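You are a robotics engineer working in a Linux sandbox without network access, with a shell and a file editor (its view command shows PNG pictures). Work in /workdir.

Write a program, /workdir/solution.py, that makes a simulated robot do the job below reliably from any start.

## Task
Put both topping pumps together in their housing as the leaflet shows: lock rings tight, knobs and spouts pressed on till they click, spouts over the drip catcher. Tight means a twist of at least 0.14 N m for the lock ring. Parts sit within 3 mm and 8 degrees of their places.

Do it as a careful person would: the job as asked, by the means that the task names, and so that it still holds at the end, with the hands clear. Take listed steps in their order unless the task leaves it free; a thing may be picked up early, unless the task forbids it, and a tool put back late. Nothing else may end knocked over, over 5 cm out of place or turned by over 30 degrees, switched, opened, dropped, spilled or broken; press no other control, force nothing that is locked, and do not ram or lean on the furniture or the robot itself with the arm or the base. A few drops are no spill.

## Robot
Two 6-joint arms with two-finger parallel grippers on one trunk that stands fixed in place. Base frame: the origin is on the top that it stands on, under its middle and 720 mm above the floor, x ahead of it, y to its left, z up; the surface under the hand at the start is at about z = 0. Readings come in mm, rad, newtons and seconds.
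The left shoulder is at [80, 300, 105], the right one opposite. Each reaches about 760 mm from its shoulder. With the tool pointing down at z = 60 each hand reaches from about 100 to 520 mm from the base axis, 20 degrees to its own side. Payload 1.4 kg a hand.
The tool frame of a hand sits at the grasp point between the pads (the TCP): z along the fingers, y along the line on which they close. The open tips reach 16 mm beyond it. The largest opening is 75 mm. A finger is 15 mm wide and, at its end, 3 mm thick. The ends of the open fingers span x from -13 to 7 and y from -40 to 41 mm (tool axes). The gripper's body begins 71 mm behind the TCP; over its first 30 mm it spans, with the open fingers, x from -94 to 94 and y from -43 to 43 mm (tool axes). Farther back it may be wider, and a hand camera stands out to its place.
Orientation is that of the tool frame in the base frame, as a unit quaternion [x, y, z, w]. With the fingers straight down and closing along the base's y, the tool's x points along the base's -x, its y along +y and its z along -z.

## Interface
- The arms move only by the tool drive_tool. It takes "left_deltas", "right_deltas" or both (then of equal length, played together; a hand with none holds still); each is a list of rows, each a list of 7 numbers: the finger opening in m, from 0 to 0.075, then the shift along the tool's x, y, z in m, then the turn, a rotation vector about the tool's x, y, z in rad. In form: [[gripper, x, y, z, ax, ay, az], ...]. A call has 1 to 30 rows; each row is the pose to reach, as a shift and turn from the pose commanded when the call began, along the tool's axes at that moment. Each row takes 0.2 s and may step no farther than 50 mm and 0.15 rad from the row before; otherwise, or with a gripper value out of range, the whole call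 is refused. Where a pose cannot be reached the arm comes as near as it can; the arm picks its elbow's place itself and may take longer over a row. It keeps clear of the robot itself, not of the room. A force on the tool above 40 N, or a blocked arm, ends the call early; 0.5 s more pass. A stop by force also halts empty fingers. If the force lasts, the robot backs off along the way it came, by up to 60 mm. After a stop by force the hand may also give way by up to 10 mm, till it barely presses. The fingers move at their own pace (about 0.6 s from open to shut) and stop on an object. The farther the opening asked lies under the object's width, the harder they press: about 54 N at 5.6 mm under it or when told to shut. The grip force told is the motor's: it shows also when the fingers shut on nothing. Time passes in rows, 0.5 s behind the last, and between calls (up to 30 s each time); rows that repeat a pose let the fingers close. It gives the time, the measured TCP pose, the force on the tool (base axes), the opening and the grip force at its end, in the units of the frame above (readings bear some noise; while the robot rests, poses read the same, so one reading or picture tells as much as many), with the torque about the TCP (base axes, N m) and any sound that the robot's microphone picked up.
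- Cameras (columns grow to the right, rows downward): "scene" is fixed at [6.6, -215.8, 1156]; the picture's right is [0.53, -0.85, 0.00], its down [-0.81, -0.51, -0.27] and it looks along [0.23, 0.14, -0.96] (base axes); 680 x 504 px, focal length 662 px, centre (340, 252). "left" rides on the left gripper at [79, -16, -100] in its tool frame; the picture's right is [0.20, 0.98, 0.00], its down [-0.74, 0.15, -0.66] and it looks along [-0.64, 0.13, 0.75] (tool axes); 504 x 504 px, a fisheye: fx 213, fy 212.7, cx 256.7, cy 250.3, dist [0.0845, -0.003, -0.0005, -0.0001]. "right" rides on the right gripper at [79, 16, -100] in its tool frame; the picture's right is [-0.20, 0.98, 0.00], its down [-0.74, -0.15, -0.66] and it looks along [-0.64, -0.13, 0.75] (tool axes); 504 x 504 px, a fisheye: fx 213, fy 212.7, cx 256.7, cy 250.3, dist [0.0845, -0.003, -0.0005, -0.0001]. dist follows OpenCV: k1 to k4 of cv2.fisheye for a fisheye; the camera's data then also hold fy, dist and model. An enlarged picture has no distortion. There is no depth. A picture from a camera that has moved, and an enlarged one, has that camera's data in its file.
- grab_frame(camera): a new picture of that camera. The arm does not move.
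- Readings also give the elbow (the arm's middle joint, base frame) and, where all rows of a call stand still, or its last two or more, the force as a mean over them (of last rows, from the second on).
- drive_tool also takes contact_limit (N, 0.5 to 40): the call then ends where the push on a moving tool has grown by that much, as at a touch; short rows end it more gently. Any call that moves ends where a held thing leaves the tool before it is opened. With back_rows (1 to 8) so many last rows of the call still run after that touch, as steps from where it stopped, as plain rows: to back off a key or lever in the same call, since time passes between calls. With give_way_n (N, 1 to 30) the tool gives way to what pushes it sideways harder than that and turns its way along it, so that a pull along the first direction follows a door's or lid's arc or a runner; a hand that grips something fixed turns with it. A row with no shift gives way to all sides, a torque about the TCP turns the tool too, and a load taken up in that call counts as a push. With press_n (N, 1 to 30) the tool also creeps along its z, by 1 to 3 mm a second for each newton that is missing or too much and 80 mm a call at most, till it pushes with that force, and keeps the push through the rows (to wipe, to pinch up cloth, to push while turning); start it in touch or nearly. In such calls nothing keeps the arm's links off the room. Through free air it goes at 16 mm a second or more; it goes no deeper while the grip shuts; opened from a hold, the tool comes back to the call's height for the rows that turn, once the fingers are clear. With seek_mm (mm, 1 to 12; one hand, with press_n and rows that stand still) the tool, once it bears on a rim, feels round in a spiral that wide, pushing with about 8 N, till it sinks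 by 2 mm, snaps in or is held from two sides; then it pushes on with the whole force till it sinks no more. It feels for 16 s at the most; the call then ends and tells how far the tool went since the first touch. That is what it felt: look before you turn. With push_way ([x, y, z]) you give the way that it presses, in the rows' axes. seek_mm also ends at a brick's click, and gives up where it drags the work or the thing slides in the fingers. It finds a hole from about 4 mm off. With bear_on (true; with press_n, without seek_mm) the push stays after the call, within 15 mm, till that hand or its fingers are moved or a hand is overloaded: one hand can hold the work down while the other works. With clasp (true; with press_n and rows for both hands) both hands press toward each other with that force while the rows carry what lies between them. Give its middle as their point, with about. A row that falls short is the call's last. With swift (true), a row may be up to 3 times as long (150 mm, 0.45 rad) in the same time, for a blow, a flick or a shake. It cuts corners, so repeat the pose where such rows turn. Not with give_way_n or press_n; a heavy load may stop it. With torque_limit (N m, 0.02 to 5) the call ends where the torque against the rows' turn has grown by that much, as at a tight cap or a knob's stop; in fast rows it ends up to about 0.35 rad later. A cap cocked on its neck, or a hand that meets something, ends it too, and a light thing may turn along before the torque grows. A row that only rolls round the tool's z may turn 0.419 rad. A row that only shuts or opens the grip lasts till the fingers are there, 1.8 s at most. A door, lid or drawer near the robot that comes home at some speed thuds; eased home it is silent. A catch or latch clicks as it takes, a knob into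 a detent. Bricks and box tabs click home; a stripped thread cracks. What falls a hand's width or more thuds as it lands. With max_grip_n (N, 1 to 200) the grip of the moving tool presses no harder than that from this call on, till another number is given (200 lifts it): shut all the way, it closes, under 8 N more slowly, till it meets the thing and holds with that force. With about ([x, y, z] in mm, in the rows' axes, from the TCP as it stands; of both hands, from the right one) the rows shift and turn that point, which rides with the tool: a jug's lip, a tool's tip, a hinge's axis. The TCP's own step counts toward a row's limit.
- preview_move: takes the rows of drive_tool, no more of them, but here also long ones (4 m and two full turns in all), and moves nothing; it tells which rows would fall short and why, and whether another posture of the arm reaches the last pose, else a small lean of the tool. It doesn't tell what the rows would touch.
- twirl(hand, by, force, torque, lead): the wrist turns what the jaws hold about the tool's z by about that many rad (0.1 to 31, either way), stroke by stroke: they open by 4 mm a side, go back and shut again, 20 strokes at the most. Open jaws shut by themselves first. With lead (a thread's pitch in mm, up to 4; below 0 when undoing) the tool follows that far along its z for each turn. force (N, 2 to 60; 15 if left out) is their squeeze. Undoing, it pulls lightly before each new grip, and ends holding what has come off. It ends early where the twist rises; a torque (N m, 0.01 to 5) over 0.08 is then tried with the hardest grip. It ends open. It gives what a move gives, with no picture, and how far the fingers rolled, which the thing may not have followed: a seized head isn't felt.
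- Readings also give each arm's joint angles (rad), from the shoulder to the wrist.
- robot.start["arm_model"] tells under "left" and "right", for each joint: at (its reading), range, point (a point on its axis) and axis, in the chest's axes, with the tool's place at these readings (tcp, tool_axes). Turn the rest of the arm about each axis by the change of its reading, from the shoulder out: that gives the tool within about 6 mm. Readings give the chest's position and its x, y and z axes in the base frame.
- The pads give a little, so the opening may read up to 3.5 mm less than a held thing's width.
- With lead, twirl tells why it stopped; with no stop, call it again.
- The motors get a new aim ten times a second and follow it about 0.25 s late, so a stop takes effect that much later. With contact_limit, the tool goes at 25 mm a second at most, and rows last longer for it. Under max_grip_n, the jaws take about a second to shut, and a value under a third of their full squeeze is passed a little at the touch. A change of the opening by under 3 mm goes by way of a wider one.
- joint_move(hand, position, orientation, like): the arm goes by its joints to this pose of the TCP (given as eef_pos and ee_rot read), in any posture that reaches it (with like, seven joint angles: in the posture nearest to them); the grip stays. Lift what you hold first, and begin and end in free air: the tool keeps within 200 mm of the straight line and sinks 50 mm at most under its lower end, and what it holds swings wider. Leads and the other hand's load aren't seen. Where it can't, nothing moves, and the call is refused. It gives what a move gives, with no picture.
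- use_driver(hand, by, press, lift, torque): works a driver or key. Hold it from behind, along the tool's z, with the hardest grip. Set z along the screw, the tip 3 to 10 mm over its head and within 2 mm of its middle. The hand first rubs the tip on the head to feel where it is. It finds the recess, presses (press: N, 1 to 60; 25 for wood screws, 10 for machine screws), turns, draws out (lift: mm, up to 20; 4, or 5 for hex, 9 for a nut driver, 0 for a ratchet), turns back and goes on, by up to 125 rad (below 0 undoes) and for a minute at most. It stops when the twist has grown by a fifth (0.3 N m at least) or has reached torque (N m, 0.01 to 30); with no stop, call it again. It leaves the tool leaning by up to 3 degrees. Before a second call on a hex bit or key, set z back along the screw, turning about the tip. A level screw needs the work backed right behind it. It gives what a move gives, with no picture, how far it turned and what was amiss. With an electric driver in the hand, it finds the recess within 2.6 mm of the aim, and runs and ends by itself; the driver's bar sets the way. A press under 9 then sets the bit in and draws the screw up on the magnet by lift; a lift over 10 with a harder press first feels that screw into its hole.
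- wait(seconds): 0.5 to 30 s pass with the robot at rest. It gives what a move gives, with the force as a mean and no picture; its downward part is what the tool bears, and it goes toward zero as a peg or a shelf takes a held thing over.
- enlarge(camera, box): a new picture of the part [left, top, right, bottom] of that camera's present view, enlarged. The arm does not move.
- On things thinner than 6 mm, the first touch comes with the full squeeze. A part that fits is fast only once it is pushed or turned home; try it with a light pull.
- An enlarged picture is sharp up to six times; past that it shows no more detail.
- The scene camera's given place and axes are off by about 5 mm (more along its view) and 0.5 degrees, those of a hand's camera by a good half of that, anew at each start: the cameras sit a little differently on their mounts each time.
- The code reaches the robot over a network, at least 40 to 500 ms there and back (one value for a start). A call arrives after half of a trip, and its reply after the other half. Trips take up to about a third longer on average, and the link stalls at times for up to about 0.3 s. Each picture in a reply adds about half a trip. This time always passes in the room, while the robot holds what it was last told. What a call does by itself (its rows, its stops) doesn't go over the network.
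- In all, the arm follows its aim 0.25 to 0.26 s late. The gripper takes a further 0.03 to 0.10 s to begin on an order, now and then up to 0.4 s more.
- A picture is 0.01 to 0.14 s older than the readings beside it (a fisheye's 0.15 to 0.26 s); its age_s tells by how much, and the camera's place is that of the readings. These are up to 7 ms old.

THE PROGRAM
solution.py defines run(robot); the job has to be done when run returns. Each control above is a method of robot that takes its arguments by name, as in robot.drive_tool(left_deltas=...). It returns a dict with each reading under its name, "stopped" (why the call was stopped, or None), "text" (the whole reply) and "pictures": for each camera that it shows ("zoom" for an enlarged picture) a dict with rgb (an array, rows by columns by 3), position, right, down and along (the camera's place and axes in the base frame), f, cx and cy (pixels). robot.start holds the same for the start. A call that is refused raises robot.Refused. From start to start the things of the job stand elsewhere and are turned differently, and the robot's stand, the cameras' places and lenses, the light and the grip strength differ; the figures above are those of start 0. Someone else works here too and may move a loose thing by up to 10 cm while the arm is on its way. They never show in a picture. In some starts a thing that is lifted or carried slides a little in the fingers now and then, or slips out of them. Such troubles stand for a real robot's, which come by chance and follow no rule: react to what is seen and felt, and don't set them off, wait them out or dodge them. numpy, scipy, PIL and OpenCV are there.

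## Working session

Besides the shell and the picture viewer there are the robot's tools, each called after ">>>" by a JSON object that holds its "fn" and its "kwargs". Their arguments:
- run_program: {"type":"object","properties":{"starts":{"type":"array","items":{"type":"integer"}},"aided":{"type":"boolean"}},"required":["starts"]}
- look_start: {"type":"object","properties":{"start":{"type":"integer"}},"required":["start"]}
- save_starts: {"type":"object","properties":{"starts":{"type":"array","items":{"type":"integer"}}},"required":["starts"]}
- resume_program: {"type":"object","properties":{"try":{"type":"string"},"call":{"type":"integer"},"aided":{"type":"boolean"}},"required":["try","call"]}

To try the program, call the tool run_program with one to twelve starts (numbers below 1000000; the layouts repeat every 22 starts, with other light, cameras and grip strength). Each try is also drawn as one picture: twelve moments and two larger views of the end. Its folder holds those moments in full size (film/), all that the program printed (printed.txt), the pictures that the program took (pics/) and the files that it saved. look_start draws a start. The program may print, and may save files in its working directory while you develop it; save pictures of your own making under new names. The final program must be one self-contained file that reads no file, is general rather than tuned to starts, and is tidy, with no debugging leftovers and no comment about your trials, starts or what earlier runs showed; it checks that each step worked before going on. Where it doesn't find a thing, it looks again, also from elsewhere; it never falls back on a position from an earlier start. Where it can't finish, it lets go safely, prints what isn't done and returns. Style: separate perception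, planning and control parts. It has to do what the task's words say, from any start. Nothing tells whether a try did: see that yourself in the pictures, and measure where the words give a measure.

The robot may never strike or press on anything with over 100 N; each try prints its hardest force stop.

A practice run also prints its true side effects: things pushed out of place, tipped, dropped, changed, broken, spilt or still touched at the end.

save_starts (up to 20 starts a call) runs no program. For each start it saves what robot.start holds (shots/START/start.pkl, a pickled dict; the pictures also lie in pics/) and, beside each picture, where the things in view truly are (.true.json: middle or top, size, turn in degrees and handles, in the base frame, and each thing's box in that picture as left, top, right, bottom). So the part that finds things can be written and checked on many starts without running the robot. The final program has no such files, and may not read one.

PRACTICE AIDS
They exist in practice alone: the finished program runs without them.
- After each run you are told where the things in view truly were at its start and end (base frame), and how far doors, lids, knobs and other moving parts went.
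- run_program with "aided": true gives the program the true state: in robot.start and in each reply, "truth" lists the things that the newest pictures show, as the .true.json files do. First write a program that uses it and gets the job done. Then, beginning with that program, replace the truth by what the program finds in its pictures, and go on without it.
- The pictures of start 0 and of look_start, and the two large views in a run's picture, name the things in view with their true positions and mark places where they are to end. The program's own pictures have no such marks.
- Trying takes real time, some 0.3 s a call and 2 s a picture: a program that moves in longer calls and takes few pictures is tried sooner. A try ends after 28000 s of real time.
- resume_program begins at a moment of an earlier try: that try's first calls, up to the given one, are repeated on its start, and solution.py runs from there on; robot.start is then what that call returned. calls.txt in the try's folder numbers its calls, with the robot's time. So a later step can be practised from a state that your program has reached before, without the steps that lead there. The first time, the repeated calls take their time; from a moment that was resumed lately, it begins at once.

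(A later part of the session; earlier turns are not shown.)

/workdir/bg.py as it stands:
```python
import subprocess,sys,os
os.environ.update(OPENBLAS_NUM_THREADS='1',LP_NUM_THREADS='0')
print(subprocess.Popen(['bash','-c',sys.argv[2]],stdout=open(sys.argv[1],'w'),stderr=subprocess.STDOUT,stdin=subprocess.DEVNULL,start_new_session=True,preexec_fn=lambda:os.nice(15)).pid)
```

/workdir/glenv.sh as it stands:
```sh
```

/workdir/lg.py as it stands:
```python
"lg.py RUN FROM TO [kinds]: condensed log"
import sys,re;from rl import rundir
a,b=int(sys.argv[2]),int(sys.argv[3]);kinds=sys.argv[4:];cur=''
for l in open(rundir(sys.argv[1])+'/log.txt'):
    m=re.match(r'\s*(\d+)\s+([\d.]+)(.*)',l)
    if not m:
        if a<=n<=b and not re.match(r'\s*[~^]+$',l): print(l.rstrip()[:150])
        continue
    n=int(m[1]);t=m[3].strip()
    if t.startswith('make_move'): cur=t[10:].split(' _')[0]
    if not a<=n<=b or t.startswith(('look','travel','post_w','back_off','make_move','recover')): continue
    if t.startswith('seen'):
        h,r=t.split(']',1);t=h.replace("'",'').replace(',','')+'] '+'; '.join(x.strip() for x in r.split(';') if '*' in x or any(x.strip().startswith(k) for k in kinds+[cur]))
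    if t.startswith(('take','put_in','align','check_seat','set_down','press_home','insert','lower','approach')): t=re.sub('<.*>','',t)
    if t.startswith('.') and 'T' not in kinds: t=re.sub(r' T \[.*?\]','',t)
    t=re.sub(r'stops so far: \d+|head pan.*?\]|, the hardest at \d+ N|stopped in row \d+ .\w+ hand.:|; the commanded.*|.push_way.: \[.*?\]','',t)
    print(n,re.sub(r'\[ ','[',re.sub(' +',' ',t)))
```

>>> {"fn": "run_program", "kwargs": {"starts": [232,215,191,187,199,184,192,190], "aided": true}}

```text
start 232: the program ran to its end; ended at 1509 s after 892 calls; force stops 0; side effects: none; picture: runs/032_start232/film.png
truly, at the start (base frame, mm): pump housing middle [179.0, -133.0, 41.0], turned -88.0 degrees; drip catcher middle [269.0, -582.0, 10.0], turned 168.0 degrees; pump jar middle [361.0, 239.0, 57.0], turned -1.0 degrees; pump body middle [383.0, 76.0, 65.0], turned 145.0 degrees; valve ball middle [556.0, 227.0, 8.0], turned -48.0 degrees; return spring middle [163.0, 150.0, 11.0], turned 90.0 degrees; plunger middle [142.0, 215.0, 9.0], turned 85.0 degrees; pump jar middle [523.0, -484.0, 54.0], turned -172.0 degrees; pump body middle [394.0, -328.0, 65.0], turned 83.0 degrees; valve ball middle [408.0, -142.0, 8.0], turned 86.0 degrees; return spring middle [322.0, -149.0, 35.0], turned -175.0 degrees; plunger middle [441.0, -478.0, 50.0], turned -105.0 degrees; lock ring middle [120.0, 112.0, 9.0], turned -120.0 degrees; pump knob middle [324.0, -40.0, 13.0], turned -145.0 degrees; spout middle [431.0, 247.0, 13.0], turned 118.0 degrees; lock ring middle [382.0, -435.0, 17.0], turned -65.0 degrees
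truly, at the end (base frame, mm): pump housing middle [179.0, -133.0, 41.0], turned -88.0 degrees; drip catcher middle [310.0, -128.0, 10.0], turned -88.0 degrees; pump jar middle [213.0, -184.0, 62.0], turned -87.0 degrees; pump body middle [211.0, -80.0, 83.0], turned 94.0 degrees; plunger middle [198.0, -185.0, 146.0], turned -54.0 degrees; pump jar middle [211.0, -80.0, 62.0], turned -87.0 degrees; pump body middle [213.0, -184.0, 83.0], turned 93.0 degrees; plunger middle [195.0, -81.0, 146.0], turned -12.0 degrees; lock ring middle [197.0, -185.0, 137.0], turned 141.0 degrees; pump knob middle [198.0, -185.0, 191.0], turned -82.0 degrees; spout middle [282.0, -180.0, 145.0], turned 93.0 degrees; lock ring middle [195.0, -81.0, 137.0], turned 45.0 degrees; pump knob middle [195.0, -81.0, 191.0], turned -35.0 degrees; spout middle [280.0, -75.0, 145.0], turned 95.0 degrees
housing: the housing wasn't seen where it had been
spring: the spring doesn't lie as planned
plunger: the fingers missed the plunger
ring: the ring wasn't seen where it had been
ring: the fingers missed it
spout: the place is out of reach
spout: the spout slid in the fingers
catcher: stopped in row 8 (right hand): the held thing left the tool; the commanded pose is now the measured one
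done 17 fitted 17 missing []

start 215: the program ran to its end; ended at 2383 s after 1370 calls; force stops 0; side effects: none; picture: runs/032_start215/film.png
truly, at the start (base frame, mm): pump housing middle [389.0, -39.0, 41.0], turned 87.0 degrees; drip catcher middle [359.0, -503.0, 10.0], turned 91.0 degrees; pump jar middle [471.0, 353.0, 56.0], turned -24.0 degrees; pump body middle [427.0, 173.0, 65.0], turned -91.0 degrees; valve ball middle [314.0, 288.0, 16.0], turned -179.0 degrees; return spring middle [-12.0, 242.0, 35.0], turned -148.0 degrees; plunger middle [343.0, 383.0, 42.0], turned 75.0 degrees; pump jar middle [412.0, -323.0, 58.0], turned -92.0 degrees; pump body middle [413.0, -222.0, 65.0], turned -90.0 degrees; return spring middle [61.0, -171.0, 35.0], turned -167.0 degrees; plunger middle [89.0, -83.0, 42.0], turned 169.0 degrees; lock ring middle [236.0, 0.0, 9.0], turned 44.0 degrees; pump knob middle [373.0, 318.0, 21.0], turned 160.0 degrees; spout middle [217.0, 357.0, 13.0], turned -151.0 degrees; lock ring middle [296.0, -202.0, 17.0], turned 90.0 degrees; pump knob middle [222.0, -556.0, 13.0], turned -154.0 degrees
truly, at the end (base frame, mm): pump housing middle [389.0, -39.0, 41.0], turned 87.0 degrees; drip catcher middle [457.0, -41.0, 19.0], turned 88.0 degrees; pump jar middle [357.0, 14.0, 62.0], turned -93.0 degrees; pump body middle [357.0, 14.0, 83.0], turned 88.0 degrees; plunger middle [341.0, 15.0, 146.0], turned 132.0 degrees; pump jar middle [354.0, -90.0, 62.0], turned -93.0 degrees; pump body middle [354.0, -90.0, 83.0], turned 87.0 degrees; plunger middle [337.0, -89.0, 146.0], turned 150.0 degrees; lock ring middle [341.0, 15.0, 137.0], turned -31.0 degrees; pump knob middle [337.0, -89.0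, 191.0], turned -127.0 degrees; spout middle [422.0, -94.0, 145.0], turned 87.0 degrees; lock ring middle [338.0, -89.0, 137.0], turned 57.0 degrees; pump knob middle [341.0, 15.0, 191.0], turned -126.0 degrees; spout middle [426.0, 11.0, 145.0], turned 87.0 degrees
spring: the spring doesn't lie as planned
ring: the ring wasn't seen where it had been
spout: the fingers missed the spout
spout: the spout wasn't seen where it had been
spout: it didn't go in
spout: it didn't go in
spout: it didn't go in
spout: it didn't go in
spout: the fingers didn't get round the spout
catcher: it didn't go in
catcher: it didn't go in
catcher: the catcher wasn't seen where it had been
done 17 fitted 17 missing []

start 191: the program ran to its end; ended at 1119 s after 719 calls; force stops 0; side effects: none; picture: runs/032_start191/film.png
truly, at the start (base frame, mm): pump housing middle [382.0, 55.0, 41.0], turned -89.0 degrees; drip catcher middle [281.0, -330.0, 10.0], turned -6.0 degrees; pump jar middle [372.0, 464.0, 56.0], turned 25.0 degrees; pump body middle [254.0, 281.0, 65.0], turned -87.0 degrees; valve ball middle [238.0, 219.0, 16.0], turned 141.0 degrees; return spring middle [270.0, 433.0, 43.0], turned -35.0 degrees; plunger middle [229.0, 110.0, 42.0], turned 175.0 degrees; pump jar middle [451.0, -229.0, 58.0], turned -156.0 degrees; pump body middle [413.0, -122.0, 65.0], turned -90.0 degrees; return spring middle [65.0, -132.0, 35.0], turned 68.0 degrees; plunger middle [124.0, -40.0, 42.0], turned -132.0 degrees; lock ring middle [577.0, 410.0, 9.0], turned 105.0 degrees; pump knob middle [452.0, 192.0, 13.0], turned -172.0 degrees; spout middle [165.0, 467.0, 9.0], turned 115.0 degrees; lock ring middle [273.0, -204.0, 17.0], turned -79.0 degrees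; pump knob middle [443.0, -387.0, 13.0], turned -52.0 degrees
truly, at the end (base frame, mm): pump housing middle [382.0, 55.0, 41.0], turned -89.0 degrees; drip catcher middle [314.0, 55.0, 19.0], turned -89.0 degrees; pump jar middle [414.0, 106.0, 62.0], turned -90.0 degrees; pump body middle [414.0, 106.0, 83.0], turned -90.0 degrees; plunger middle [430.0, 106.0, 146.0], turned -169.0 degrees; pump jar middle [416.0, 3.0, 62.0], turned -90.0 degrees; pump body middle [417.0, 3.0, 83.0], turned -90.0 degrees; plunger middle [433.0, 3.0, 146.0], turned -149.0 degrees; lock ring middle [430.0, 106.0, 137.0], turned 60.0 degrees; pump knob middle [430.0, 106.0, 191.0], turned -108.0 degrees; spout middle [348.0, 3.0, 145.0], turned -90.0 degrees; lock ring middle [433.0, 3.0, 137.0], turned -81.0 degrees; pump knob middle [433.0, 3.0, 191.0], turned -37.0 degrees; spout middle [345.0, 106.0, 145.0], turned -91.0 degrees
ring: the ring doesn't lie as planned
done 17 fitted 17 missing []

start 187: the program ran to its end; ended at 1183 s after 611 calls; force stops 0; side effects: none; picture: runs/032_start187/film.png
truly, at the start (base frame, mm): pump housing middle [303.0, -125.0, 41.0], turned -90.0 degrees; drip catcher middle [317.0, -628.0, 10.0], turned -130.0 degrees; pump jar middle [373.0, 221.0, 58.0], turned 20.0 degrees; pump body middle [517.0, 261.0, 57.0], turned -157.0 degrees; valve ball middle [65.0, -99.0, 8.0], turned -112.0 degrees; return spring middle [453.0, -122.0, 35.0], turned 106.0 degrees; plunger middle [287.0, 68.0, 50.0], turned -100.0 degrees; pump jar middle [387.0, -460.0, 58.0], turned -29.0 degrees; pump body middle [542.0, -435.0, 57.0], turned -159.0 degrees; valve ball middle [144.0, -25.0, 8.0], turned 63.0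 degrees; return spring middle [384.0, -286.0, 43.0], turned -76.0 degrees; plunger middle [126.0, -290.0, 9.0], turned -84.0 degrees; lock ring middle [450.0, -43.0, 9.0], turned 21.0 degrees; pump knob middle [103.0, 83.0, 13.0], turned 84.0 degrees; spout middle [381.0, 73.0, 16.0], turned 173.0 degrees; lock ring middle [448.0, -195.0, 9.0], turned 179.0 degrees
truly, at the end (base frame, mm): pump housing middle [303.0, -125.0, 41.0], turned -90.0 degrees; drip catcher middle [236.0, -126.0, 19.0], turned 90.0 degrees; pump jar middle [335.0, -74.0, 62.0], turned 90.0 degrees; pump body middle [335.0, -74.0, 83.0], turned -91.0 degrees; plunger middle [353.0, -176.0, 146.0], turned -115.0 degrees; pump jar middle [337.0, -176.0, 62.0], turned -90.0 degrees; pump body middle [336.0, -176.0, 83.0], turned -90.0 degrees; plunger middle [125.0, -295.0, 9.0], turned -79.0 degrees; lock ring middle [352.0, -176.0, 137.0], turned 66.0 degrees; pump knob middle [103.0, 83.0, 13.0], turned 84.0 degrees; spout middle [266.0, -73.0, 145.0], turned -90.0 degrees; lock ring middle [448.0, -195.0, 9.0], turned 179.0 degrees; pump knob middle [353.0, -176.0, 191.0], turned -87.0 degrees; spout middle [268.0, -175.0, 145.0], turned -92.0 degrees
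plunger: the fingers missed the plunger
plunger: the plunger doesn't lie as planned
plunger: the fingers didn't get round the plunger
plunger: the fingers missed the plunger
plunger: the plunger wasn't seen where it had been
plunger: the fingers missed the plunger
plunger: the fingers didn't get round the plunger
plunger: the plunger wasn't seen where it had been
GIVEUP plunger
done 14 fitted 14 missing []

start 199: the program ran to its end; ended at 1542 s after 956 calls; force stops 0; side effects: none; picture: runs/032_start199/film.png
truly, at the start (base frame, mm): pump housing middle [303.0, -125.0, 41.0], turned -90.0 degrees; drip catcher middle [468.0, -621.0, 10.0], turned -173.0 degrees; pump jar middle [470.0, 224.0, 58.0], turned -178.0 degrees; pump body middle [462.0, 37.0, 65.0], turned -178.0 degrees; return spring middle [88.0, -77.0, 35.0], turned 133.0 degrees; plunger middle [242.0, 108.0, 50.0], turned -53.0 degrees; pump jar middle [441.0, -455.0, 58.0], turned 70.0 degrees; pump body middle [407.0, -322.0, 64.0], turned -89.0 degrees; valve ball middle [132.0, -314.0, 8.0], turned 138.0 degrees; return spring middle [355.0, -540.0, 35.0], turned 62.0 degrees; plunger middle [70.0, -414.0, 42.0], turned -163.0 degrees; lock ring middle [140.0, 92.0, 9.0], turned 141.0 degrees; pump knob middle [317.0, 206.0, 22.0], turned 86.0 degrees; spout middle [302.0, 314.0, 8.0], turned 49.0 degrees; lock ring middle [179.0, -555.0, 9.0], turned -129.0 degrees; pump knob middle [42.0, -168.0, 13.0], turned -136.0 degrees
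truly, at the end (base frame, mm): pump housing middle [303.0, -125.0, 41.0], turned -90.0 degrees; drip catcher middle [235.0, -125.0, 19.0], turned -90.0 degrees; pump jar middle [335.0, -72.0, 62.0], turned 90.0 degrees; pump body middle [335.0, -71.0, 83.0], turned -90.0 degrees; plunger middle [351.0, -71.0, 146.0], turned -70.0 degrees; pump jar middle [336.0, -177.0, 62.0], turned 89.0 degrees; pump body middle [335.0, -176.0, 83.0], turned -91.0 degrees; plunger middle [352.0, -177.0, 146.0], turned 0.0 degrees; lock ring middle [351.0, -72.0, 137.0], turned 51.0 degrees; pump knob middle [351.0, -71.0, 191.0], turned 55.0 degrees; spout middle [307.0, 205.0, 15.0], turned -168.0 degrees; lock ring middle [351.0, -177.0, 137.0], turned -44.0 degrees; pump knob middle [352.0, -177.0, 191.0], turned 73.0 degrees; spout middle [267.0, -174.0, 145.0], turned -92.0 degrees
spout: stopped in row 9 (left hand): the held thing left the tool; the commanded pose is now the measured one
spout: it didn't click
spout: it didn't click
spout: it didn't click
spout: it didn't click
spout: it didn't click
spout: it didn't click
spout: it didn't click
spout: it didn't click
GIVEUP spout
done 16 fitted 16 missing []

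start 184: the program ran to its end; ended at 1144 s after 891 calls; force stops 0; side effects: none; picture: runs/032_start184/film.png
truly, at the start (base frame, mm): pump housing middle [319.0, -223.0, 41.0], turned -10.0 degrees; drip catcher middle [322.0, -735.0, 10.0], turned 30.0 degrees; pump jar middle [497.0, 101.0, 56.0], turned 7.0 degrees; pump body middle [381.0, -22.0, 65.0], turned 11.0 degrees; valve ball middle [145.0, 135.0, 8.0], turned -82.0 degrees; return spring middle [264.0, 184.0, 35.0], turned 158.0 degrees; plunger middle [514.0, -73.0, 36.0], turned -82.0 degrees; pump jar middle [496.0, -542.0, 56.0], turned 71.0 degrees; pump body middle [413.0, -422.0, 65.0], turned -90.0 degrees; valve ball middle [6.0, -463.0, 8.0], turned 107.0 degrees; return spring middle [105.0, -88.0, 35.0], turned 153.0 degrees; plunger middle [69.0, -638.0, 42.0], turned 26.0 degrees; lock ring middle [330.0, 182.0, 9.0], turned -159.0 degrees; pump knob middle [298.0, -42.0, 21.0], turned 171.0 degrees; spout middle [255.0, 91.0, 16.0], turned 169.0 degrees; lock ring middle [180.0, -486.0, 14.0], turned 67.0 degrees
truly, at the end (base frame, mm): pump housing middle [319.0, -224.0, 41.0], turned -10.0 degrees; drip catcher middle [309.0, -290.0, 19.0], turned -10.0 degrees; pump jar middle [274.0, -182.0, 62.0], turned -9.0 degrees; pump body middle [377.0, -199.0, 83.0], turned -10.0 degrees; plunger middle [276.0, -166.0, 146.0], turned -121.0 degrees; pump jar middle [377.0, -200.0, 62.0], turned 170.0 degrees; pump body middle [274.0, -182.0, 83.0], turned -9.0 degrees; plunger middle [380.0, -183.0, 146.0], turned 121.0 degrees; lock ring middle [380.0, -183.0, 137.0], turned 147.0 degrees; pump knob middle [276.0, -166.0, 191.0], turned -136.0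 degrees; spout middle [264.0, -250.0, 145.0], turned -8.0 degrees; lock ring middle [276.0, -166.0, 137.0], turned -87.0 degrees; pump knob middle [380.0, -183.0, 191.0], turned 91.0 degrees; spout middle [365.0, -267.0, 145.0], turned -11.0 degrees; teal drying board middle [338.0, -470.0, 23.0], turned -90.0 degrees
jar: it didn't go in
brown knob: it didn't click
red knob: it didn't click
done 17 fitted 17 missing []

start 192: the program ran to its end; ended at 1344 s after 688 calls; force stops 0; side effects: none; picture: runs/032_start192/film.png
truly, at the start (base frame, mm): pump housing middle [303.0, -225.0, 41.0], turned -90.0 degrees; drip catcher middle [400.0, -673.0, 10.0], turned 156.0 degrees; pump jar middle [497.0, 124.0, 56.0], turned 144.0 degrees; pump body middle [513.0, -2.0, 36.0], turned 180.0 degrees; return spring middle [145.0, 59.0, 35.0], turned 100.0 degrees; plunger middle [198.0, 175.0, 42.0], turned -22.0 degrees; pump jar middle [517.0, -508.0, 54.0], turned 25.0 degrees; pump body middle [393.0, -410.0, 65.0], turned 34.0 degrees; valve ball middle [333.0, -558.0, 16.0], turned -180.0 degrees; return spring middle [52.0, -488.0, 35.0], turned 132.0 degrees; plunger middle [242.0, -629.0, 42.0], turned -138.0 degrees; lock ring middle [314.0, 191.0, 9.0], turned -150.0 degrees; pump knob middle [109.0, -4.0, 13.0], turned -10.0 degrees; spout middle [330.0, 78.0, 16.0], turned 104.0 degrees; lock ring middle [124.0, -529.0, 9.0], turned 166.0 degrees; pump knob middle [234.0, -458.0, 21.0], turned -70.0 degrees
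truly, at the end (base frame, mm): pump housing middle [303.0, -225.0, 41.0], turned -90.0 degrees; drip catcher middle [235.0, -225.0, 19.0], turned 90.0 degrees; pump jar middle [337.0, -174.0, 62.0], turned 90.0 degrees; pump body middle [337.0, -175.0, 83.0], turned -90.0 degrees; plunger middle [353.0, -174.0, 146.0], turned -68.0 degrees; pump jar middle [337.0, -278.0, 62.0], turned 90.0 degrees; pump body middle [338.0, -278.0, 83.0], turned -90.0 degrees; plunger middle [354.0, -278.0, 146.0], turned -47.0 degrees; lock ring middle [353.0, -174.0, 137.0], turned -180.0 degrees; pump knob middle [353.0, -174.0, 191.0], turned -69.0 degrees; spout middle [268.0, -174.0, 145.0], turned -91.0 degrees; lock ring middle [354.0, -278.0, 137.0], turned -102.0 degrees; pump knob middle [354.0, -278.0, 191.0], turned 7.0 degrees; spout middle [269.0, -279.0, 145.0], turned -89.0 degrees; teal drying board middle [338.0, -470.0, 23.0], turned -90.0 degrees
done 17 fitted 17 missing []

start 190: the program ran to its end; ended at 1113 s after 699 calls; force stops 0; side effects: none; picture: runs/032_start190/film.png
truly, at the start (base frame, mm): pump housing middle [298.0, 70.0, 41.0], turned 171.0 degrees; drip catcher middle [172.0, -400.0, 10.0], turned -179.0 degrees; pump jar middle [233.0, 494.0, 50.0], turned 64.0 degrees; pump body middle [413.0, 272.0, 65.0], turned -90.0 degrees; return spring middle [447.0, 46.0, 35.0], turned -122.0 degrees; plunger middle [295.0, 304.0, 50.0], turned 5.0 degrees; pump jar middle [531.0, -242.0, 50.0], turned 151.0 degrees; pump body middle [413.0, -122.0, 65.0], turned -90.0 degrees; valve ball middle [450.0, 148.0, 8.0], turned 81.0 degrees; return spring middle [145.0, 71.0, 35.0], turned 24.0 degrees; plunger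 middle [455.0, -3.0, 42.0], turned -147.0 degrees; lock ring middle [489.0, 376.0, 14.0], turned 69.0 degrees; pump knob middle [126.0, 424.0, 13.0], turned -135.0 degrees; spout middle [246.0, 336.0, 16.0], turned 165.0 degrees; lock ring middle [296.0, -102.0, 17.0], turned 90.0 degrees; pump knob middle [353.0, -266.0, 21.0], turned 102.0 degrees
truly, at the end (base frame, mm): pump housing middle [298.0, 70.0, 41.0], turned 171.0 degrees; drip catcher middle [309.0, 136.0, 19.0], turned -9.0 degrees; pump jar middle [242.0, 45.0, 62.0], turned -10.0 degrees; pump body middle [242.0, 45.0, 83.0], turned 170.0 degrees; plunger middle [239.0, 30.0, 146.0], turned -49.0 degrees; pump jar middle [344.0, 29.0, 62.0], turned 170.0 degrees; pump body middle [344.0, 29.0, 83.0], turned 169.0 degrees; plunger middle [341.0, 14.0, 146.0], turned -144.0 degrees; lock ring middle [341.0, 13.0, 137.0], turned 32.0 degrees; pump knob middle [341.0, 14.0, 191.0], turned -160.0 degrees; spout middle [357.0, 97.0, 145.0], turned 169.0 degrees; lock ring middle [239.0, 30.0, 137.0], turned 50.0 degrees; pump knob middle [239.0, 30.0, 191.0], turned 152.0 degrees; spout middle [254.0, 113.0, 145.0], turned 170.0 degrees
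catcher: the catcher wasn't seen where it had been
done 17 fitted 17 missing []
```

```bash
cd /workdir; (. ./glenv.sh; python3 bg.py label.log 'python3 label.py 032:215 032:191 032:199 032:184 032:192 032:190'); python3 lg.py 032:232 30 75 housing | cut -c1-220 | head -50
```

```text
15680
31 . l 10 [363.3 483.7 178.8] F [-0.7 -0.3 -0.2] w 74.9
31 . r 10 [363.7 -484.8 178.2] F [-0.5 -0.4 -0.5] w 74.9
34 . l 11 [87.8 498.3 207.7] F [-0.6 0.3 0.4] w 74.9
34 . r 11 [90.1 -497.8 206.8] F [0.5 0.1 1. ] w 74.9
36 survey [3.8 0.2 0. 0. 0. -10. ] housing [-0.3 -0.4 0. ] 0/0; left board @[343. 117. 22.] 0; right board @[350. -388. 22.] 0; leaflet @[609. -129. 144.] 0; jar [0.2 1. 0.8] 9/8; jar [0.4 -3.2 0.3] 11/10; body [0.3 0.7 
37 . l 12 [236.3 157.4 196.2] F [0.1 0.2 -0.8] w 74.9
37 take 
37 approach 
38 . r 14 [156.3 -94.2 131.9] F [-0.2 0. 0.2] w 37.3
39 seen [r14] jar [0.3 -3.2 0.3] 11/10
43 seen [s11 l3 r9 r15] jar [0.3 -3. 0.3] 11/10; spring [-0.5 -7.6 10.4] 108/90
43 inspect [181.1 -134.9 41. ]
44 . r 21 [287.1 -159.2 134.2] F [-1. 0.2 1.2] w 37.3
48 seen [s9 l5 r1 r32] jar [0.4 -3.1 0.4] 11/10; spring [-0.6 -7.8 10.4] 108/90
48 inspect [181. -134.8 41. ]
49 . r 6 [215.7 -85.1 178.2] F [-0.2 0.6 -0.5] w 37.3
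53 seen [s14 l5 r2 r29] jar [0.5 -3.2 0.3] 11/10; spring [-0.7 -7.9 10.4] 108/90
53 search housing _
53 inspect [181.1 -134.8 41. ]
54 . r 10 [103.8 -123.4 156.5] F [-0.3 0.7 0.8] w 37.3
58 seen [s13 l5 r2 r34] jar [0.4 -3.3 0.4] 11/10; spring [-1. -8.3 10.4] 108/90
58 inspect [131.4 -41.9 25. ]
59 . l 16 [279.3 -31.2 152.8] F [-1.6 2. -0.4] w 74.9
63 seen [s7 r10 l2 l24] jar [0.7 -3.5 0.3] 11/10
63 inspect [131.4 -41.9 25. ]
64 . r 21 [242.2 -172.5 122.1] F [0.5 0.2 0.3] w 37.3
68 seen [s7 l1 r2 r25] jar [0.7 -3.5 0.4] 11/10
68 inspect [181.1 -134.8 41. ]
69 . l 11 [172.1 -114.2 157.6] F [-0.6 0.3 -0.5] w 74.9
73 seen [s5 r0 l5 l15] jar [0.7 -3.5 0.3] 11/10
```

```bash
cd /workdir; sed -n '/^class View/,/^class Equations/p' src/1_perception.py | head -150; python3 lg.py 032:232 73 130 housing | cut -c1-160 | grep -v "^[0-9]* \. " | head -20
```

```text
class View:
    """One picture: its marks as rays, and where the camera stood."""

    def __init__(self, number, camera, picture, detector, joints, opening):
        self.number, self.camera, self.picture = number, camera, picture
        self.joints, self.opening = joints, opening
        self.given = self.pose = camera_pose(picture)
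        self.own = np.zeros(6)   # what the calibration leaves unexplained, in standard deviations
        self.matches = {}        # thing -> (its marks, their sightings)
        round_picture = unstretched(picture)
        mark, pixel, error, scale, trust = detector.find(round_picture["rgb"])
        seen = np.zeros(len(mark), SIGHTING)
        seen["mark"], seen["view"], seen["trust"], seen["ray"] = mark, number, trust, rays_of(round_picture, pixel)
        pixel_angle = (1 + seen["ray"][:, Z]) / 2 / picture["f"]
        seen["blur"], seen["range"] = 1.6 * error * pixel_angle / np.sqrt(trust), scale / pixel_angle
        self.seen = seen[in_picture(picture, seen["ray"], 4)]

    def sightings(self, of=None):
        """In base axes: the marks that no thing accounts for, and those of the given one."""
        free = np.ones(len(self.seen), bool)
        for thing, (_, sightings) in self.matches.items():
            free[sightings] = thing is of
        return placed(self.seen[free], self.pose)

    def covers(self, point):
        return in_picture(self.picture, carry(inv(self.pose), point[None]), 15)[0]


def placed(sightings, pose):
    sightings = sightings.copy()
    sightings["origin"], sightings["ray"] = carry(pose, sightings["origin"]), sightings["ray"] @ pose[:3, :3].T
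    return sightings


def agreement(points, sightings, slack):
    """From 0 to 1: how well each point lies on its sighting's ray, at the distance that its size suggests."""
    offset = points - sightings["origin"]
    along = np.maximum(np.einsum("...i,...i", offset, sightings["ray"]), 1)
    aside = (np.einsum("...i,...i", offset, offset) - along ** 2) / (slack ** 2 + (2 * sightings["blur"] * along) ** 2)
    amiss = (np.log(along / sightings["range"]) / RANGE_DOUBT[sightings["mark"]]) ** 2
    return np.exp(-0.5 * np.minimum(aside + amiss ** 2, 60))


def lever(offsets):
    """How points at these offsets move under a small step of their frame (n x 3 x 6)."""
    return np.concatenate([np.broadcast_to(np.eye(3), (len(offsets), 3, 3)), np.cross(offsets[:, None], np.eye(3))], -1)


def ray_errors(points, sightings, slack=0.0):
    """The matrices that weigh a point's distance from its ray, less for strays, and those distances."""
    offset, ray = points - sightings["origin"], sightings["ray"]
    spread = np.sqrt((sightings["blur"] * norm(offset, axis=1)) ** 2 + 0.25 ** 2 + slack ** 2)
    weigh = (np.eye(3) - ray[:, :, None] * ray[:, None]) / spread[:, None, None]
    weigh /= np.sqrt(1 + ((weigh @ offset[..., None]) ** 2).sum(1, keepdims=True) / 5)
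    return weigh, (weigh @ offset[..., None])[..., 0]


def best_pairs(points, marks, sightings, slack):
    """Points and sightings that are each other's best match, and how well they agree."""
    if not len(sightings) or not len(points):
        return np.zeros(0, int), np.zeros(0, int), np.zeros(0)
    table = agreement(points[:, None], sightings, slack) * (marks[:, None] == sightings["mark"])
    merit = table * np.sqrt(sightings["trust"])
    i, j = np.nonzero((table > 0.05) & (merit == merit.max(0)) & (merit == merit.max(1, keepdims=True)))
    return i, j, table[i, j]


def fit_pose(shape, pose, sightings, prior, slacks=(8, 8, 5, 3, 2, 1.5, 1.5)):
    """Fits a thing to sightings, with prior(pose) giving further equations. Gives the pose and each mark's support."""
    sightings = sightings[np.isin(sightings["mark"], shape.mark_ids)]
    by_view = [sightings[sightings["view"] == view] for view in np.unique(sightings["view"])]
    for slack in slacks:
        points, (rows, values), support = carry(pose, shape.marks), prior(pose), np.zeros(len(shape.marks))
        for seen in by_view:
            i, j, agree = best_pairs(points, shape.mark_ids, seen, slack)
            weigh, error = ray_errors(points[i], seen[j], (slack - 1.5) / 3)
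            rows = np.vstack([rows, (weigh @ lever(points[i] - pose[:3, 3])).reshape(-1, 6)])
            values = np.r_[values, -error.ravel()]
            support[i] += agree * seen["trust"][j]
        pose = nudged(pose, np.linalg.solve(rows.T @ rows + np.diag([1e-3] * 3 + [2] * 3), rows.T @ values))
    return pose, support


def near_to(expected, spread):
    """The prior that a pose lies within the given spreads of the expected one."""
    return lambda pose: (np.diag(1 / np.array(spread)), step_between(pose, expected) / spread)


def gripped(tool, in_hand):
    """The prior of a held part: it sits in the fingers as before, unless it is clearly seen to have slid."""
    def prior(pose):
        implied = pose @ inv(in_hand)
        error = to_step(inv(tool) @ implied)
        rows = np.kron(np.eye(2), tool[:3, :3].T) @ np.vstack([lever((implied - pose)[None, :3, 3])[0], np.eye(6)[3:]])
        spread = np.hypot([1.6, 1, 1.6, 0.015, 0.045, 0.02], error / 2)
        return rows / spread[:, None], -error / spread
    return prior


def slips(tool, in_hand):
    """A part's pose in the fingers, and those into which it may have turned or sunk between the pads."""
    pivot = np.eye(3)[Y]
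    axes = [axis for axis in in_hand[:3, Y:3].T if abs(axis[Y]) < 0.3][-1:]
    axes += [pivot] + [np.cross(axis, pivot) for axis in axes]
    turns = [0 * UP] + [angle * axis for axis in axes for angle in (0.25, -0.25, 0.5, -0.5, 0.8, -0.8)]
    sunk = [np.r_[-depth * tool[Z, :3] * [1, 0, 1], 0, 0, 0] for depth in (12, 24)]
    return shift(z=8) @ to_pose(np.vstack([np.c_[np.zeros((len(turns), 3)), turns], sunk])) @ shift(z=-8) @ in_hand


class SceneCamera:
    """How the fixed camera differs from its given place."""
    SPREAD = np.array([8, 8, 12, 0.012, 0.012, 0.012])

    def __init__(self):
        self.values = np.zeros(6)

    def pose(self, view, values, own):
        return view.given @ to_pose((values + 0.002 * own) * self.SPREAD)


class HandCamera:
    """How an arm and its camera differ from their readings."""
    SPREAD = np.array([[0.02, 0.02, 0.02, 0.04, 0.04, 0.04],       # each joint's zero,
                       [0.01, 0.01, 0.01, 0.01, 0.01, 0.01],       # the error that grows with its angle,
                       [0.0, 0.1, 0.1, 0.1, 0.1, 0.1],             # and its sag;
                       [3, 3, 3, 0.007, 0.007, 0.007],             # the seats of the camera,
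                       [5, 5, 4, 0.006, 0.006, 0.006]]             # of the shoulder,
                      + [[0.5] * 3 + [0.002] * 3] * 6)             # and of the other links and the tool
    PLAY = np.array([0.0015, 0.0015, 0.0015, 0.003, 0.003, 0.003])
    MIDDLE = np.array([0, 0.3, 1.5, 1.0, 0, 0])

    def __init__(self, hand, mount):
        self.hand, self.given_mount, self.values = hand, mount, np.zeros(self.SPREAD.size)

    def errors(self, values):
        return values.reshape(values.shape[:-1] + (-1, 6)) * self.SPREAD

    @property
    def mount(self):
        return self.given_mount @ to_pose(self.errors(self.values)[3])

    def links(self, joints, values=None, own=0):
        """Where the links and the tool truly are at these readings."""
        errors = self.errors(self.values if values is None else values)
        zero, growth, sag = np.moveaxis(errors[..., :3, :], -2, 0)
        true = joints + zero + growth * (joints - self.MIDDLE) + sag * self.burden(joints) + own * self.PLAY
        flaws = to_pose(errors[..., 4:, :].reshape(-1, 6)).reshape(errors.shape[:-2] + (7, 4, 4))
        return link_poses(self.hand, true, flaws)

    @staticmethod
73 seen [s5 r0 l5 l15] jar [0.7 -3.5 0.3] 11/10
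81 inspect [310 -690 10]
86 seen [s3 l1 r2 r31] jar [0.5 -3.4 0.4] 11/10
86 inspect [310 -480 10]
91 seen [s5 l4 r5 r14] jar [0.5 -3.4 0.4] 11/10
91 inspect [80 360 10]
95 seen [s2 l0 l0] jar [0.5 -3.4 0.4] 11/10
95 inspect [310 -270 10]
99 seen [s9 r6 r27] jar [0.7 -3.5 0.3] 11/10
99 inspect [540 150 10]
103 seen [s7 l4 l14] jar [0.7 -3.3 0.3] 11/10
103 inspect [540 570 10]
107 seen [s0 l0 l5] jar [0.7 -3.3 0.3] 11/10
107 inspect [540 -480 10]
112 seen [s5 l0 r7 r18] jar [0.7 -3.1 0.2] 11/10
112 inspect [80 150 10]
116 seen [s8 r3 r30] jar [0.7 -3.2 0.2] 11/10
116 inspect [298.7 -297.5 25. ]
121 seen [s15 l5 r12 r28] jar [0.8 -3.2 0.2] 11/10
121 inspect [274.9 -93.2 25. ]
```

```bash
cd /workdir; python3 rl.py 032:232 39 40 41 48 -n -s=0.8
```

```text
(no output)
```

View /tmp/m.png

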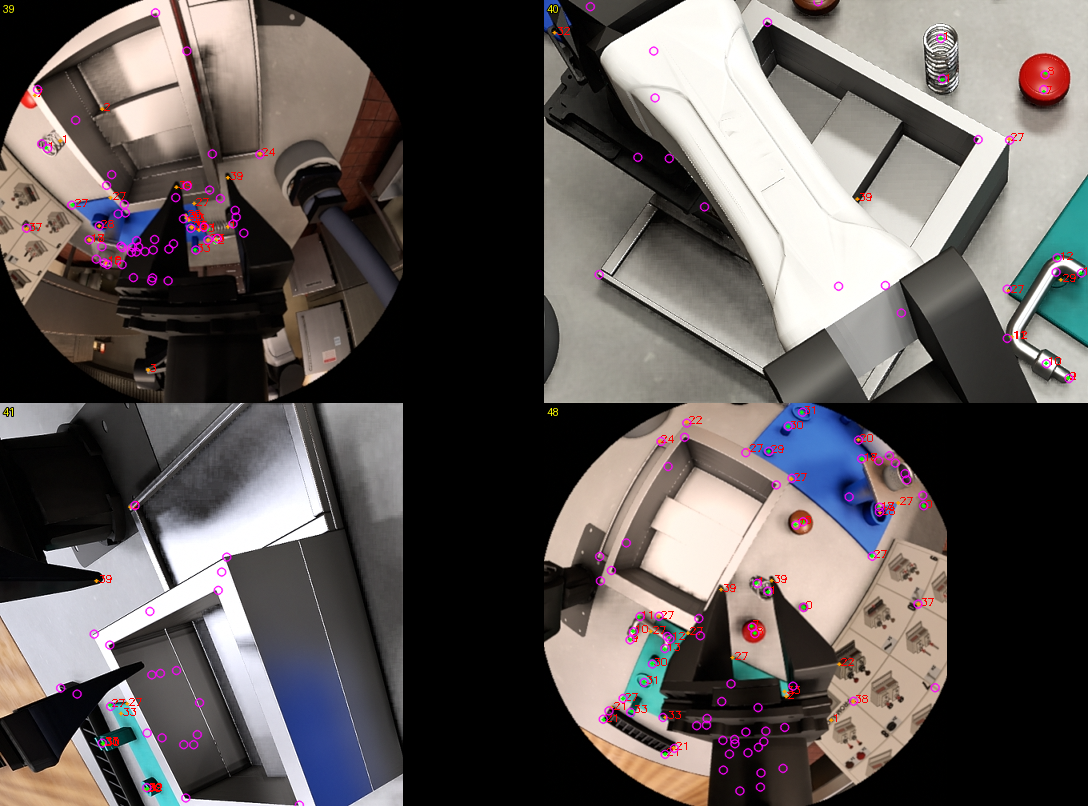

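```bash
cd /workdir; cat rl.py | head -40; sed -n 1,75p src/1_perception.py; cat evalnet.py; cat train.py
```

```text
"loading of harness runs"
import os;os.environ.setdefault('OPENBLAS_NUM_THREADS','1')
import pickle,glob,numpy as np,cv2,sys
from PIL import Image
def stream(f):
    f=open(f,'rb')
    while 1:
        try: yield pickle.load(f)
        except Exception: return
def rundir(run): return sorted(glob.glob(f'/workdir/runs/{run.replace(":","_start")}'))[-1]
def calls(run): return {c[0]:c for c in stream(rundir(run)+'/calls.pkl')}
def pic(run,c):
    k,p=list(c[3]['pictures'].items())[0];return dict(p,rgb=cv2.imdecode(np.frombuffer(p['rgb'],'u1'),1))
def draw(p,det,v=None,s=1.4,names=False):
    import sol
    V=sol.View(0,'',p,det,None,None);im=cv2.resize(p['rgb'],None,fx=s,fy=s,interpolation=cv2.INTER_CUBIC);P=lambda p:tuple(np.round(((p+.5)*s-.5)*16).astype(int).tolist())
    for d,x in zip(V.seen,sol.pixels_of(p,V.seen['ray'])):
        cv2.circle(im,P(x),22,(0,255,0) if d['trust']>.5 else(255,160,0),-1,cv2.LINE_AA,4)
        if names: cv2.putText(im,str(d['mark']),tuple((x*s+2).astype(int).tolist()),0,.35,(255,0,0))
    for kind,pose,h,f in v['things'] if v else []:
        X=sol.carry(np.linalg.inv(v['pose'])@pose,sol.SHAPES[kind].marks)
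        for x in sol.pixels_of(p,X[sol.in_picture(p,X)]): cv2.circle(im,P(x),64,(255,0,255),1,cv2.LINE_AA,4)
    return im
if __name__=='__main__':
    "rl.py RUN call... [-n names] [-p plain] [-s=scale]"
    import sol;from mont import mont
    run=sys.argv[1];C=calls(run);V={v['call']:v for v in stream(rundir(run)+'/views.pkl')};det=sol.Detector();N=[min(k for k in C if k>=int(a) and C[k][1] in('grab_frame','enlarge')) for a in sys.argv[2:] if a[0]!='-']
    s=([float(a[3:]) for a in sys.argv if a[:3]=='-s=']+[1.2])[0]
    ims=[cv2.resize(pic(run,C[n])['rgb'],None,fx=s,fy=s,interpolation=cv2.INTER_CUBIC) if '-p' in sys.argv else draw(pic(run,C[n]),det,V.get(n),s,'-n' in sys.argv) for n in N]
    mont(ims,'/tmp/m.png',min(len(ims),2 if len(ims)==4 else 3),labels=N)
# ======================================================================================================
# PERCEPTION
# ======================================================================================================

class Detector:
    """A U-shaped network that finds the marks in a picture that is free of local stretch."""

    LAYERS = [(3, 12, 16), (3, 64, 32), (3, 32, 48), (1, 192, 64), (3, 64, 32), (3, 32, 64), (1, 256, 64),
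              (3, 64, 48), (3, 48, 64), (1, 256, 48), (3, 48, 32), (3, 32, 48), (1, 48, 256), (3, 64, 48),
              (3, 48, 64), (1, 64, 256), (3, 64, 32), (3, 32, 64), (3, 64, 32), (3, 32, 64), (1, 64, 192),
              (3, 48, 32), (3, 32, 48), (1, 48, 96), (1, 96, len(MARKS)), (1, 96, 4 * len(MARKS))]
    QUARTER_TURNS = (0, 1, 2, 3)   # each picture is read in these turns, and the results are averaged

    def __init__(self):
        data, at, self.layers = lzma.decompress(base64.b64decode(WEIGHTS)), 0, []
        for size, inputs, outputs in self.LAYERS:
            count = size * size * inputs * outputs
            scale, bias = np.frombuffer(data, "<f4", 2 * outputs, at).reshape(2, -1)
            weights = np.frombuffer(data, "i1", count, at + 8 * outputs).reshape(-1, outputs)
            self.layers.append((size, weights * scale, bias))
            at += 8 * outputs + count

    def features(self, rgb):
        layers = iter(self.layers)

        def linear(x):
            size, weights, bias = next(layers)
            h, w = x.shape[:2]
            if size == 3:
                padded = np.pad(x, ((1, 1), (1, 1), (0, 0)))
                x = np.lib.stride_tricks.sliding_window_view(padded, (3, 3, x.shape[2]))
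            return (x.reshape(h * w, -1) @ weights + bias).reshape(h, w, -1)

        def layer(x):
            return np.maximum(linear(x), 0)

        def refine(x):
            return x + linear(layer(x / np.sqrt((x * x).mean(2, keepdims=True) + 0.05)))

        def fold(x):
            h, w = x.shape[0] // 2, x.shape[1] // 2
            return x.reshape(h, 2, w, -1).swapaxes(1, 2).reshape(h, w, -1)

        def unfold(x):
            h, w = x.shape[:2]
            return x.reshape(h, w, 2, -1).swapaxes(1, 2).reshape(2 * h, 2 * w, -1)

        fine = layer(layer(fold(layer(fold((np.sqrt(rgb.astype("f4") / 255 + 0.03) - 0.7) * 4)))))
        middle = refine(linear(fold(fine)))
        coarse = refine(linear(fold(middle)))
        coarse = refine(coarse + unfold(linear(refine(linear(fold(coarse))))))
        middle = refine(refine(middle + unfold(linear(coarse))))
        fine = fine + unfold(linear(middle))
        features = layer(fine + linear(layer(fine)))
        return features, 1 / (1 + np.exp(-linear(features).clip(-30, 30)))

    def find(self, rgb):
        """For each mark seen: its number, pixel, pixel error, mm per pixel and likelihood."""
        rgb = np.pad(rgb, ((0, -rgb.shape[0] % 32), (0, -rgb.shape[1] % 32), (0, 0)), "edge")
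        passes = {k: [np.rot90(result, -k) for result in self.features(np.rot90(rgb, k))] for k in self.QUARTER_TURNS}
        heat = np.ascontiguousarray(sum(heat for _, heat in passes.values()) / len(passes))
        mass = heat[1:, 1:] + heat[1:, :-1] + heat[:-1, 1:] + heat[:-1, :-1]
        row, column, mark = np.nonzero((mass > 0.08) & (mass == cv2.dilate(mass, np.ones((3, 3)))))
        rows, columns, total = row[:, None] + [0, 0, 1, 1], column[:, None] + [0, 1, 0, 1], mass[row, column, mark]
        _, weights, bias = self.layers[-1]
        found = np.zeros((len(mark), 4))
        for k, (features, heat) in passes.items():
            out = (features[rows, columns] @ weights + bias).reshape(-1, 4, len(MARKS), 4)[np.arange(len(mark)), :, mark]
            out[..., :2] = out[..., :2] @ turn(Z, k * PI / 2)[:2, :2].T + np.stack([columns, rows], -1)
            found += (out * heat[rows, columns, mark[:, None], None]).sum(1) / (len(passes) * total[:, None])
        return mark, found[:, :2] * 4 + 1.5, 0.05 + np.exp(found[:, 2]), np.exp(found[:, 3]), np.minimum(total, 1)


SIGHTING = np.dtype([("mark", int), ("view", int), ("origin", float, 3), ("ray", float, 3), ("blur", float),
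                     ("range", float), ("trust", float)])
import sys,nn,numpy as np,pickle,cv2
from kps import CLS
net=nn.Net(np.load(sys.argv[1]));d=pickle.load(open('data/val.pkl','rb'))[::2];R=[];fp=0
for j,L in d:
    D=nn.detect(net,cv2.imdecode(np.frombuffer(j,'u1'),1)[...,::-1].copy(),.3)
    for l in L[(L[:,4]>0)&(L[:,3]<1.6)&(abs(L[:,1:3]-96)<88).all(1)]:
        m=D[D[:,0]==l[0]];e=np.linalg.norm(m[:,1:3]-l[1:3],axis=1);R.append((l[0],e.min() if len(e) else 99))
    for m in D: l=L[L[:,0]==m[0]];fp+=not(np.linalg.norm(l[:,1:3]-m[1:3],axis=1)<6).any()
a=sum(nn.step(net,[cv2.imdecode(np.frombuffer(j,'u1'),1)[...,::-1].copy()],[L],train=False) for j,L in d);print((a[1]/a[0]).round(3),np.exp(a[2]/a[0]).round(3),(a[3]/a[0]).round(3),end=' ')
R=np.array(R);ok=R[:,1]<5;print('recall',ok.mean().round(3),'median',np.median(R[ok,1]).round(3),'fp/pic',fp/len(d))
if len(sys.argv)>2: print('; '.join(f"{c} {ok[R[:,0]==i].mean():.2f} {np.median(R[ok&(R[:,0]==i),1]):.2f}" for i,c in enumerate(CLS)))
import os,sys,time,glob,pickle,mmap,numpy as np,cv2,nn
cv2.setNumThreads(0)
out,secs,lr0,nproc=sys.argv[1],float(sys.argv[2]),float(sys.argv[3]),int(sys.argv[4]);start=sys.argv[5] if len(sys.argv)>5 else None;REAL=float(os.environ.get('REAL',0))
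sh=np.frombuffer(mmap.mmap(-1,nn.NP*12),'f4').reshape(3,-1);Wt,M,V2=sh
if start: Wt[:]=np.load(start)
else: nn.init(Wt,np.random.default_rng(0))
me=0
for i in range(1,nproc):
    if os.fork()==0: me=i;break
rng=np.random.default_rng();U=rng.uniform;NOISE=rng.normal(size=(400,400,3)).astype('f4');NOISE=NOISE*.7+NOISE[...,:1]*.5
def source(pat):
    pool=[]
    while 1:
        while len(pool)<5000:
            fs=glob.glob(pat)
            try: d=pickle.load(open(fs[rng.integers(len(fs))],'rb'));pool+=[d[i] for i in rng.permutation(len(d))[:max(1,len(d)//3)]]
            except Exception: pass
        i=rng.integers(len(pool));pool[i],pool[-1]=pool[-1],pool[i];j,L=pool.pop();yield cv2.cvtColor(cv2.imdecode(np.frombuffer(j,'u1'),1),cv2.COLOR_BGR2RGB),L.copy()
AUG=float(os.environ.get('AUG',1))
def aug(im,L,real=False):
    if real:
        s=np.exp(rng.normal(0,.15)) if U()<.5 else 1;a=U(0,7) if s!=1 else 0;A=s*np.array([[np.cos(a),-np.sin(a)],[np.sin(a),np.cos(a)]]);w=(L[:,4]>0)/L[:,3]**2*nn.CW[L[:,0].astype(int)]**2;hw=np.array(im.shape[1::-1])
        c=L[rng.choice(len(L),p=w/w.sum()),1:3]+U(-70,70,2) if w.sum() and U()<.8 else U(0,1,2)*hw;c=np.clip(c,96,hw-96).round();t=96-A@c
        im=cv2.warpAffine(im,np.c_[A,t],(192,192),flags=cv2.INTER_CUBIC if s!=1 else cv2.INTER_NEAREST);L[:,1:3]=L[:,1:3]@A.T+t;L[:,3]/=s;L=L[(abs(L[:,1:3]-95.5)<np.where(L[:,4:5]>0,99,130)).all(1)]
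    for k in(0,1):
        if U()<.5: im=cv2.flip(im,1-k);L[:,1+k]=191-L[:,1+k]
    if U()<.5: im=cv2.transpose(im);L[:,1:3]=L[:,[2,1]]
    if U()>AUG: return im,L
    s=U(.75,1.25);im=cv2.transform(im.astype('f4'),(np.exp(rng.normal(0,.035,3)+rng.normal(0,.1))[:,None]*(s*np.eye(3)+(1-s)/3)))
    if U()<(.2 if real else .7): im=cv2.GaussianBlur(im,(0,0),U(.3,1.15))
    if U()<(.3 if real else .9): y,x=rng.integers(0,208,2);im=cv2.scaleAdd(NOISE[y:y+192,x:x+192],U(0,2)**2,im)
    if not real and U()<.8: a=U(.2,1.3);im=cv2.addWeighted(im,1+a,cv2.GaussianBlur(im,(0,0),U(.8,1.6)),-a,0)
    return cv2.convertScaleAbs(cv2.max(im,(0,0,0,0))),L
E=lambda k,d:float(os.environ.get(k,d))
class Soap:
    def __init__(s,w): s.m=np.zeros_like(w);s.v=np.zeros_like(w);s.C=[np.zeros((n,n),'f4') for n in w.shape];s.Q=None;s.t=0;s.next=5;s.n=0
    def __call__(s,g):
        s.t+=1
        for C,h in zip(s.C,(g,g.T)): C*=.993;C+=h@h.T
        if s.t>=s.next:
            s.next=s.t+min(100,s.t//2+2);Q=[np.linalg.eigh(C+1e-12*np.eye(len(C),dtype='f4'))[1] for C in s.C]
            if s.Q: s.v=((Q[0].T@s.Q[0])**2)@s.v@((s.Q[1].T@Q[1])**2)
            s.Q=Q
        s.m*=B1;s.m+=(1-B1)*g
        if not s.Q: return 0*g
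        A,B=s.Q;r=A.T@g@B;s.v*=.985;s.v+=.015*r*r;s.n+=1
        return A@((A.T@s.m@B)/(np.sqrt(s.v/(1-.985**s.n))+1e-7))@B.T
HOM=E('HOM',.15);AUX=E('AUX',.5);B1=E('B1',.9);nn.WO,nn.WS=E('WO',1),E('WS',1);nn.WX=E('WX',0);WD=E('WD',.02);NB=int(E('NB',3))
S=source('data/s*.pkl');R=source('data/r*.pkl');loc=Wt.copy();net=nn.Net(loc);t0=tl=time.time();it=0;acc=0;upd=np.zeros(nn.NP,'f4');UP=nn.split(upd);gn=None;opt=[Soap(np.vstack(p)) for p in UP];shared=Soap(np.zeros((97,4),'f4'))
ema=Wt.copy();LRX=1
while (x:=(time.time()-t0)/secs)<1:
    loc[:]=Wt;net.gf[:]=0;nn.AUX=AUX*max(.1,1-1.5*x);nb=NB+int(NB*x)
    for b in range(nb): net.track=max(1/(it+1),.03)*(b==0);B=[aug(*next(R),True) if U()<REAL else aug(*next(S)) for i in range(2)];acc=acc+nn.step(net,*zip(*B))
    net.mu[-1]=net.mu[-2];MU=[np.tile(m,sp[0]**2).astype('f4') for m,sp in zip(net.mu,nn.SPEC)]
    for (w,b),m in zip(net.G,MU): w-=m[:,None]*b
    g=net.gf;g/=nb;n=np.linalg.norm(g);it+=1
    if not np.isfinite(n): continue
    gn=n if gn is None else .95*gn+.05*min(n,2*gn);g*=min(1,1.5*gn/n);lr=np.float32(LRX*lr0*min(1,it/60)*min(1,(1-x)/.85+.005))
    for i,((w,b),m) in enumerate(zip(UP,MU)):
        G=np.vstack(net.G[i]);u=opt[i](G)
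        if i==len(UP)-1: u=.5*u+.5*np.tile(shared(G.reshape(97,-1,4).sum(1)),nn.K)
        u*=(256/len(w))**.5;w[:]=u[:-1]+WD*net.P[i][0];b[:]=u[-1]-m@w-net.lev[i]*np.maximum(0,1-net.rate[i]/HOM)*4
    Wt-=lr*upd
    if me==0: ema+=max(.003,4/(it+4))*(Wt-ema)
    if it%50==1: REAL,LRX=map(float,open('ctl.txt').read().split())
    if me==0 and time.time()-tl>min(secs/10.3,300):
        tl=time.time();print(f'{tl-t0:.0f}s it {it} heat {acc[1]/acc[0]:.3f} err {np.exp(acc[2]/acc[0]):.3f} scale {acc[3]/acc[0]:.3f} aux {acc[4]/acc[0]:.3f} gn {gn:.1f} w {np.linalg.norm(Wt):.0f}',flush=True);acc=0;np.save(out,Wt);np.save('ema.npy',ema)
if me==0: np.save(out,Wt)
```

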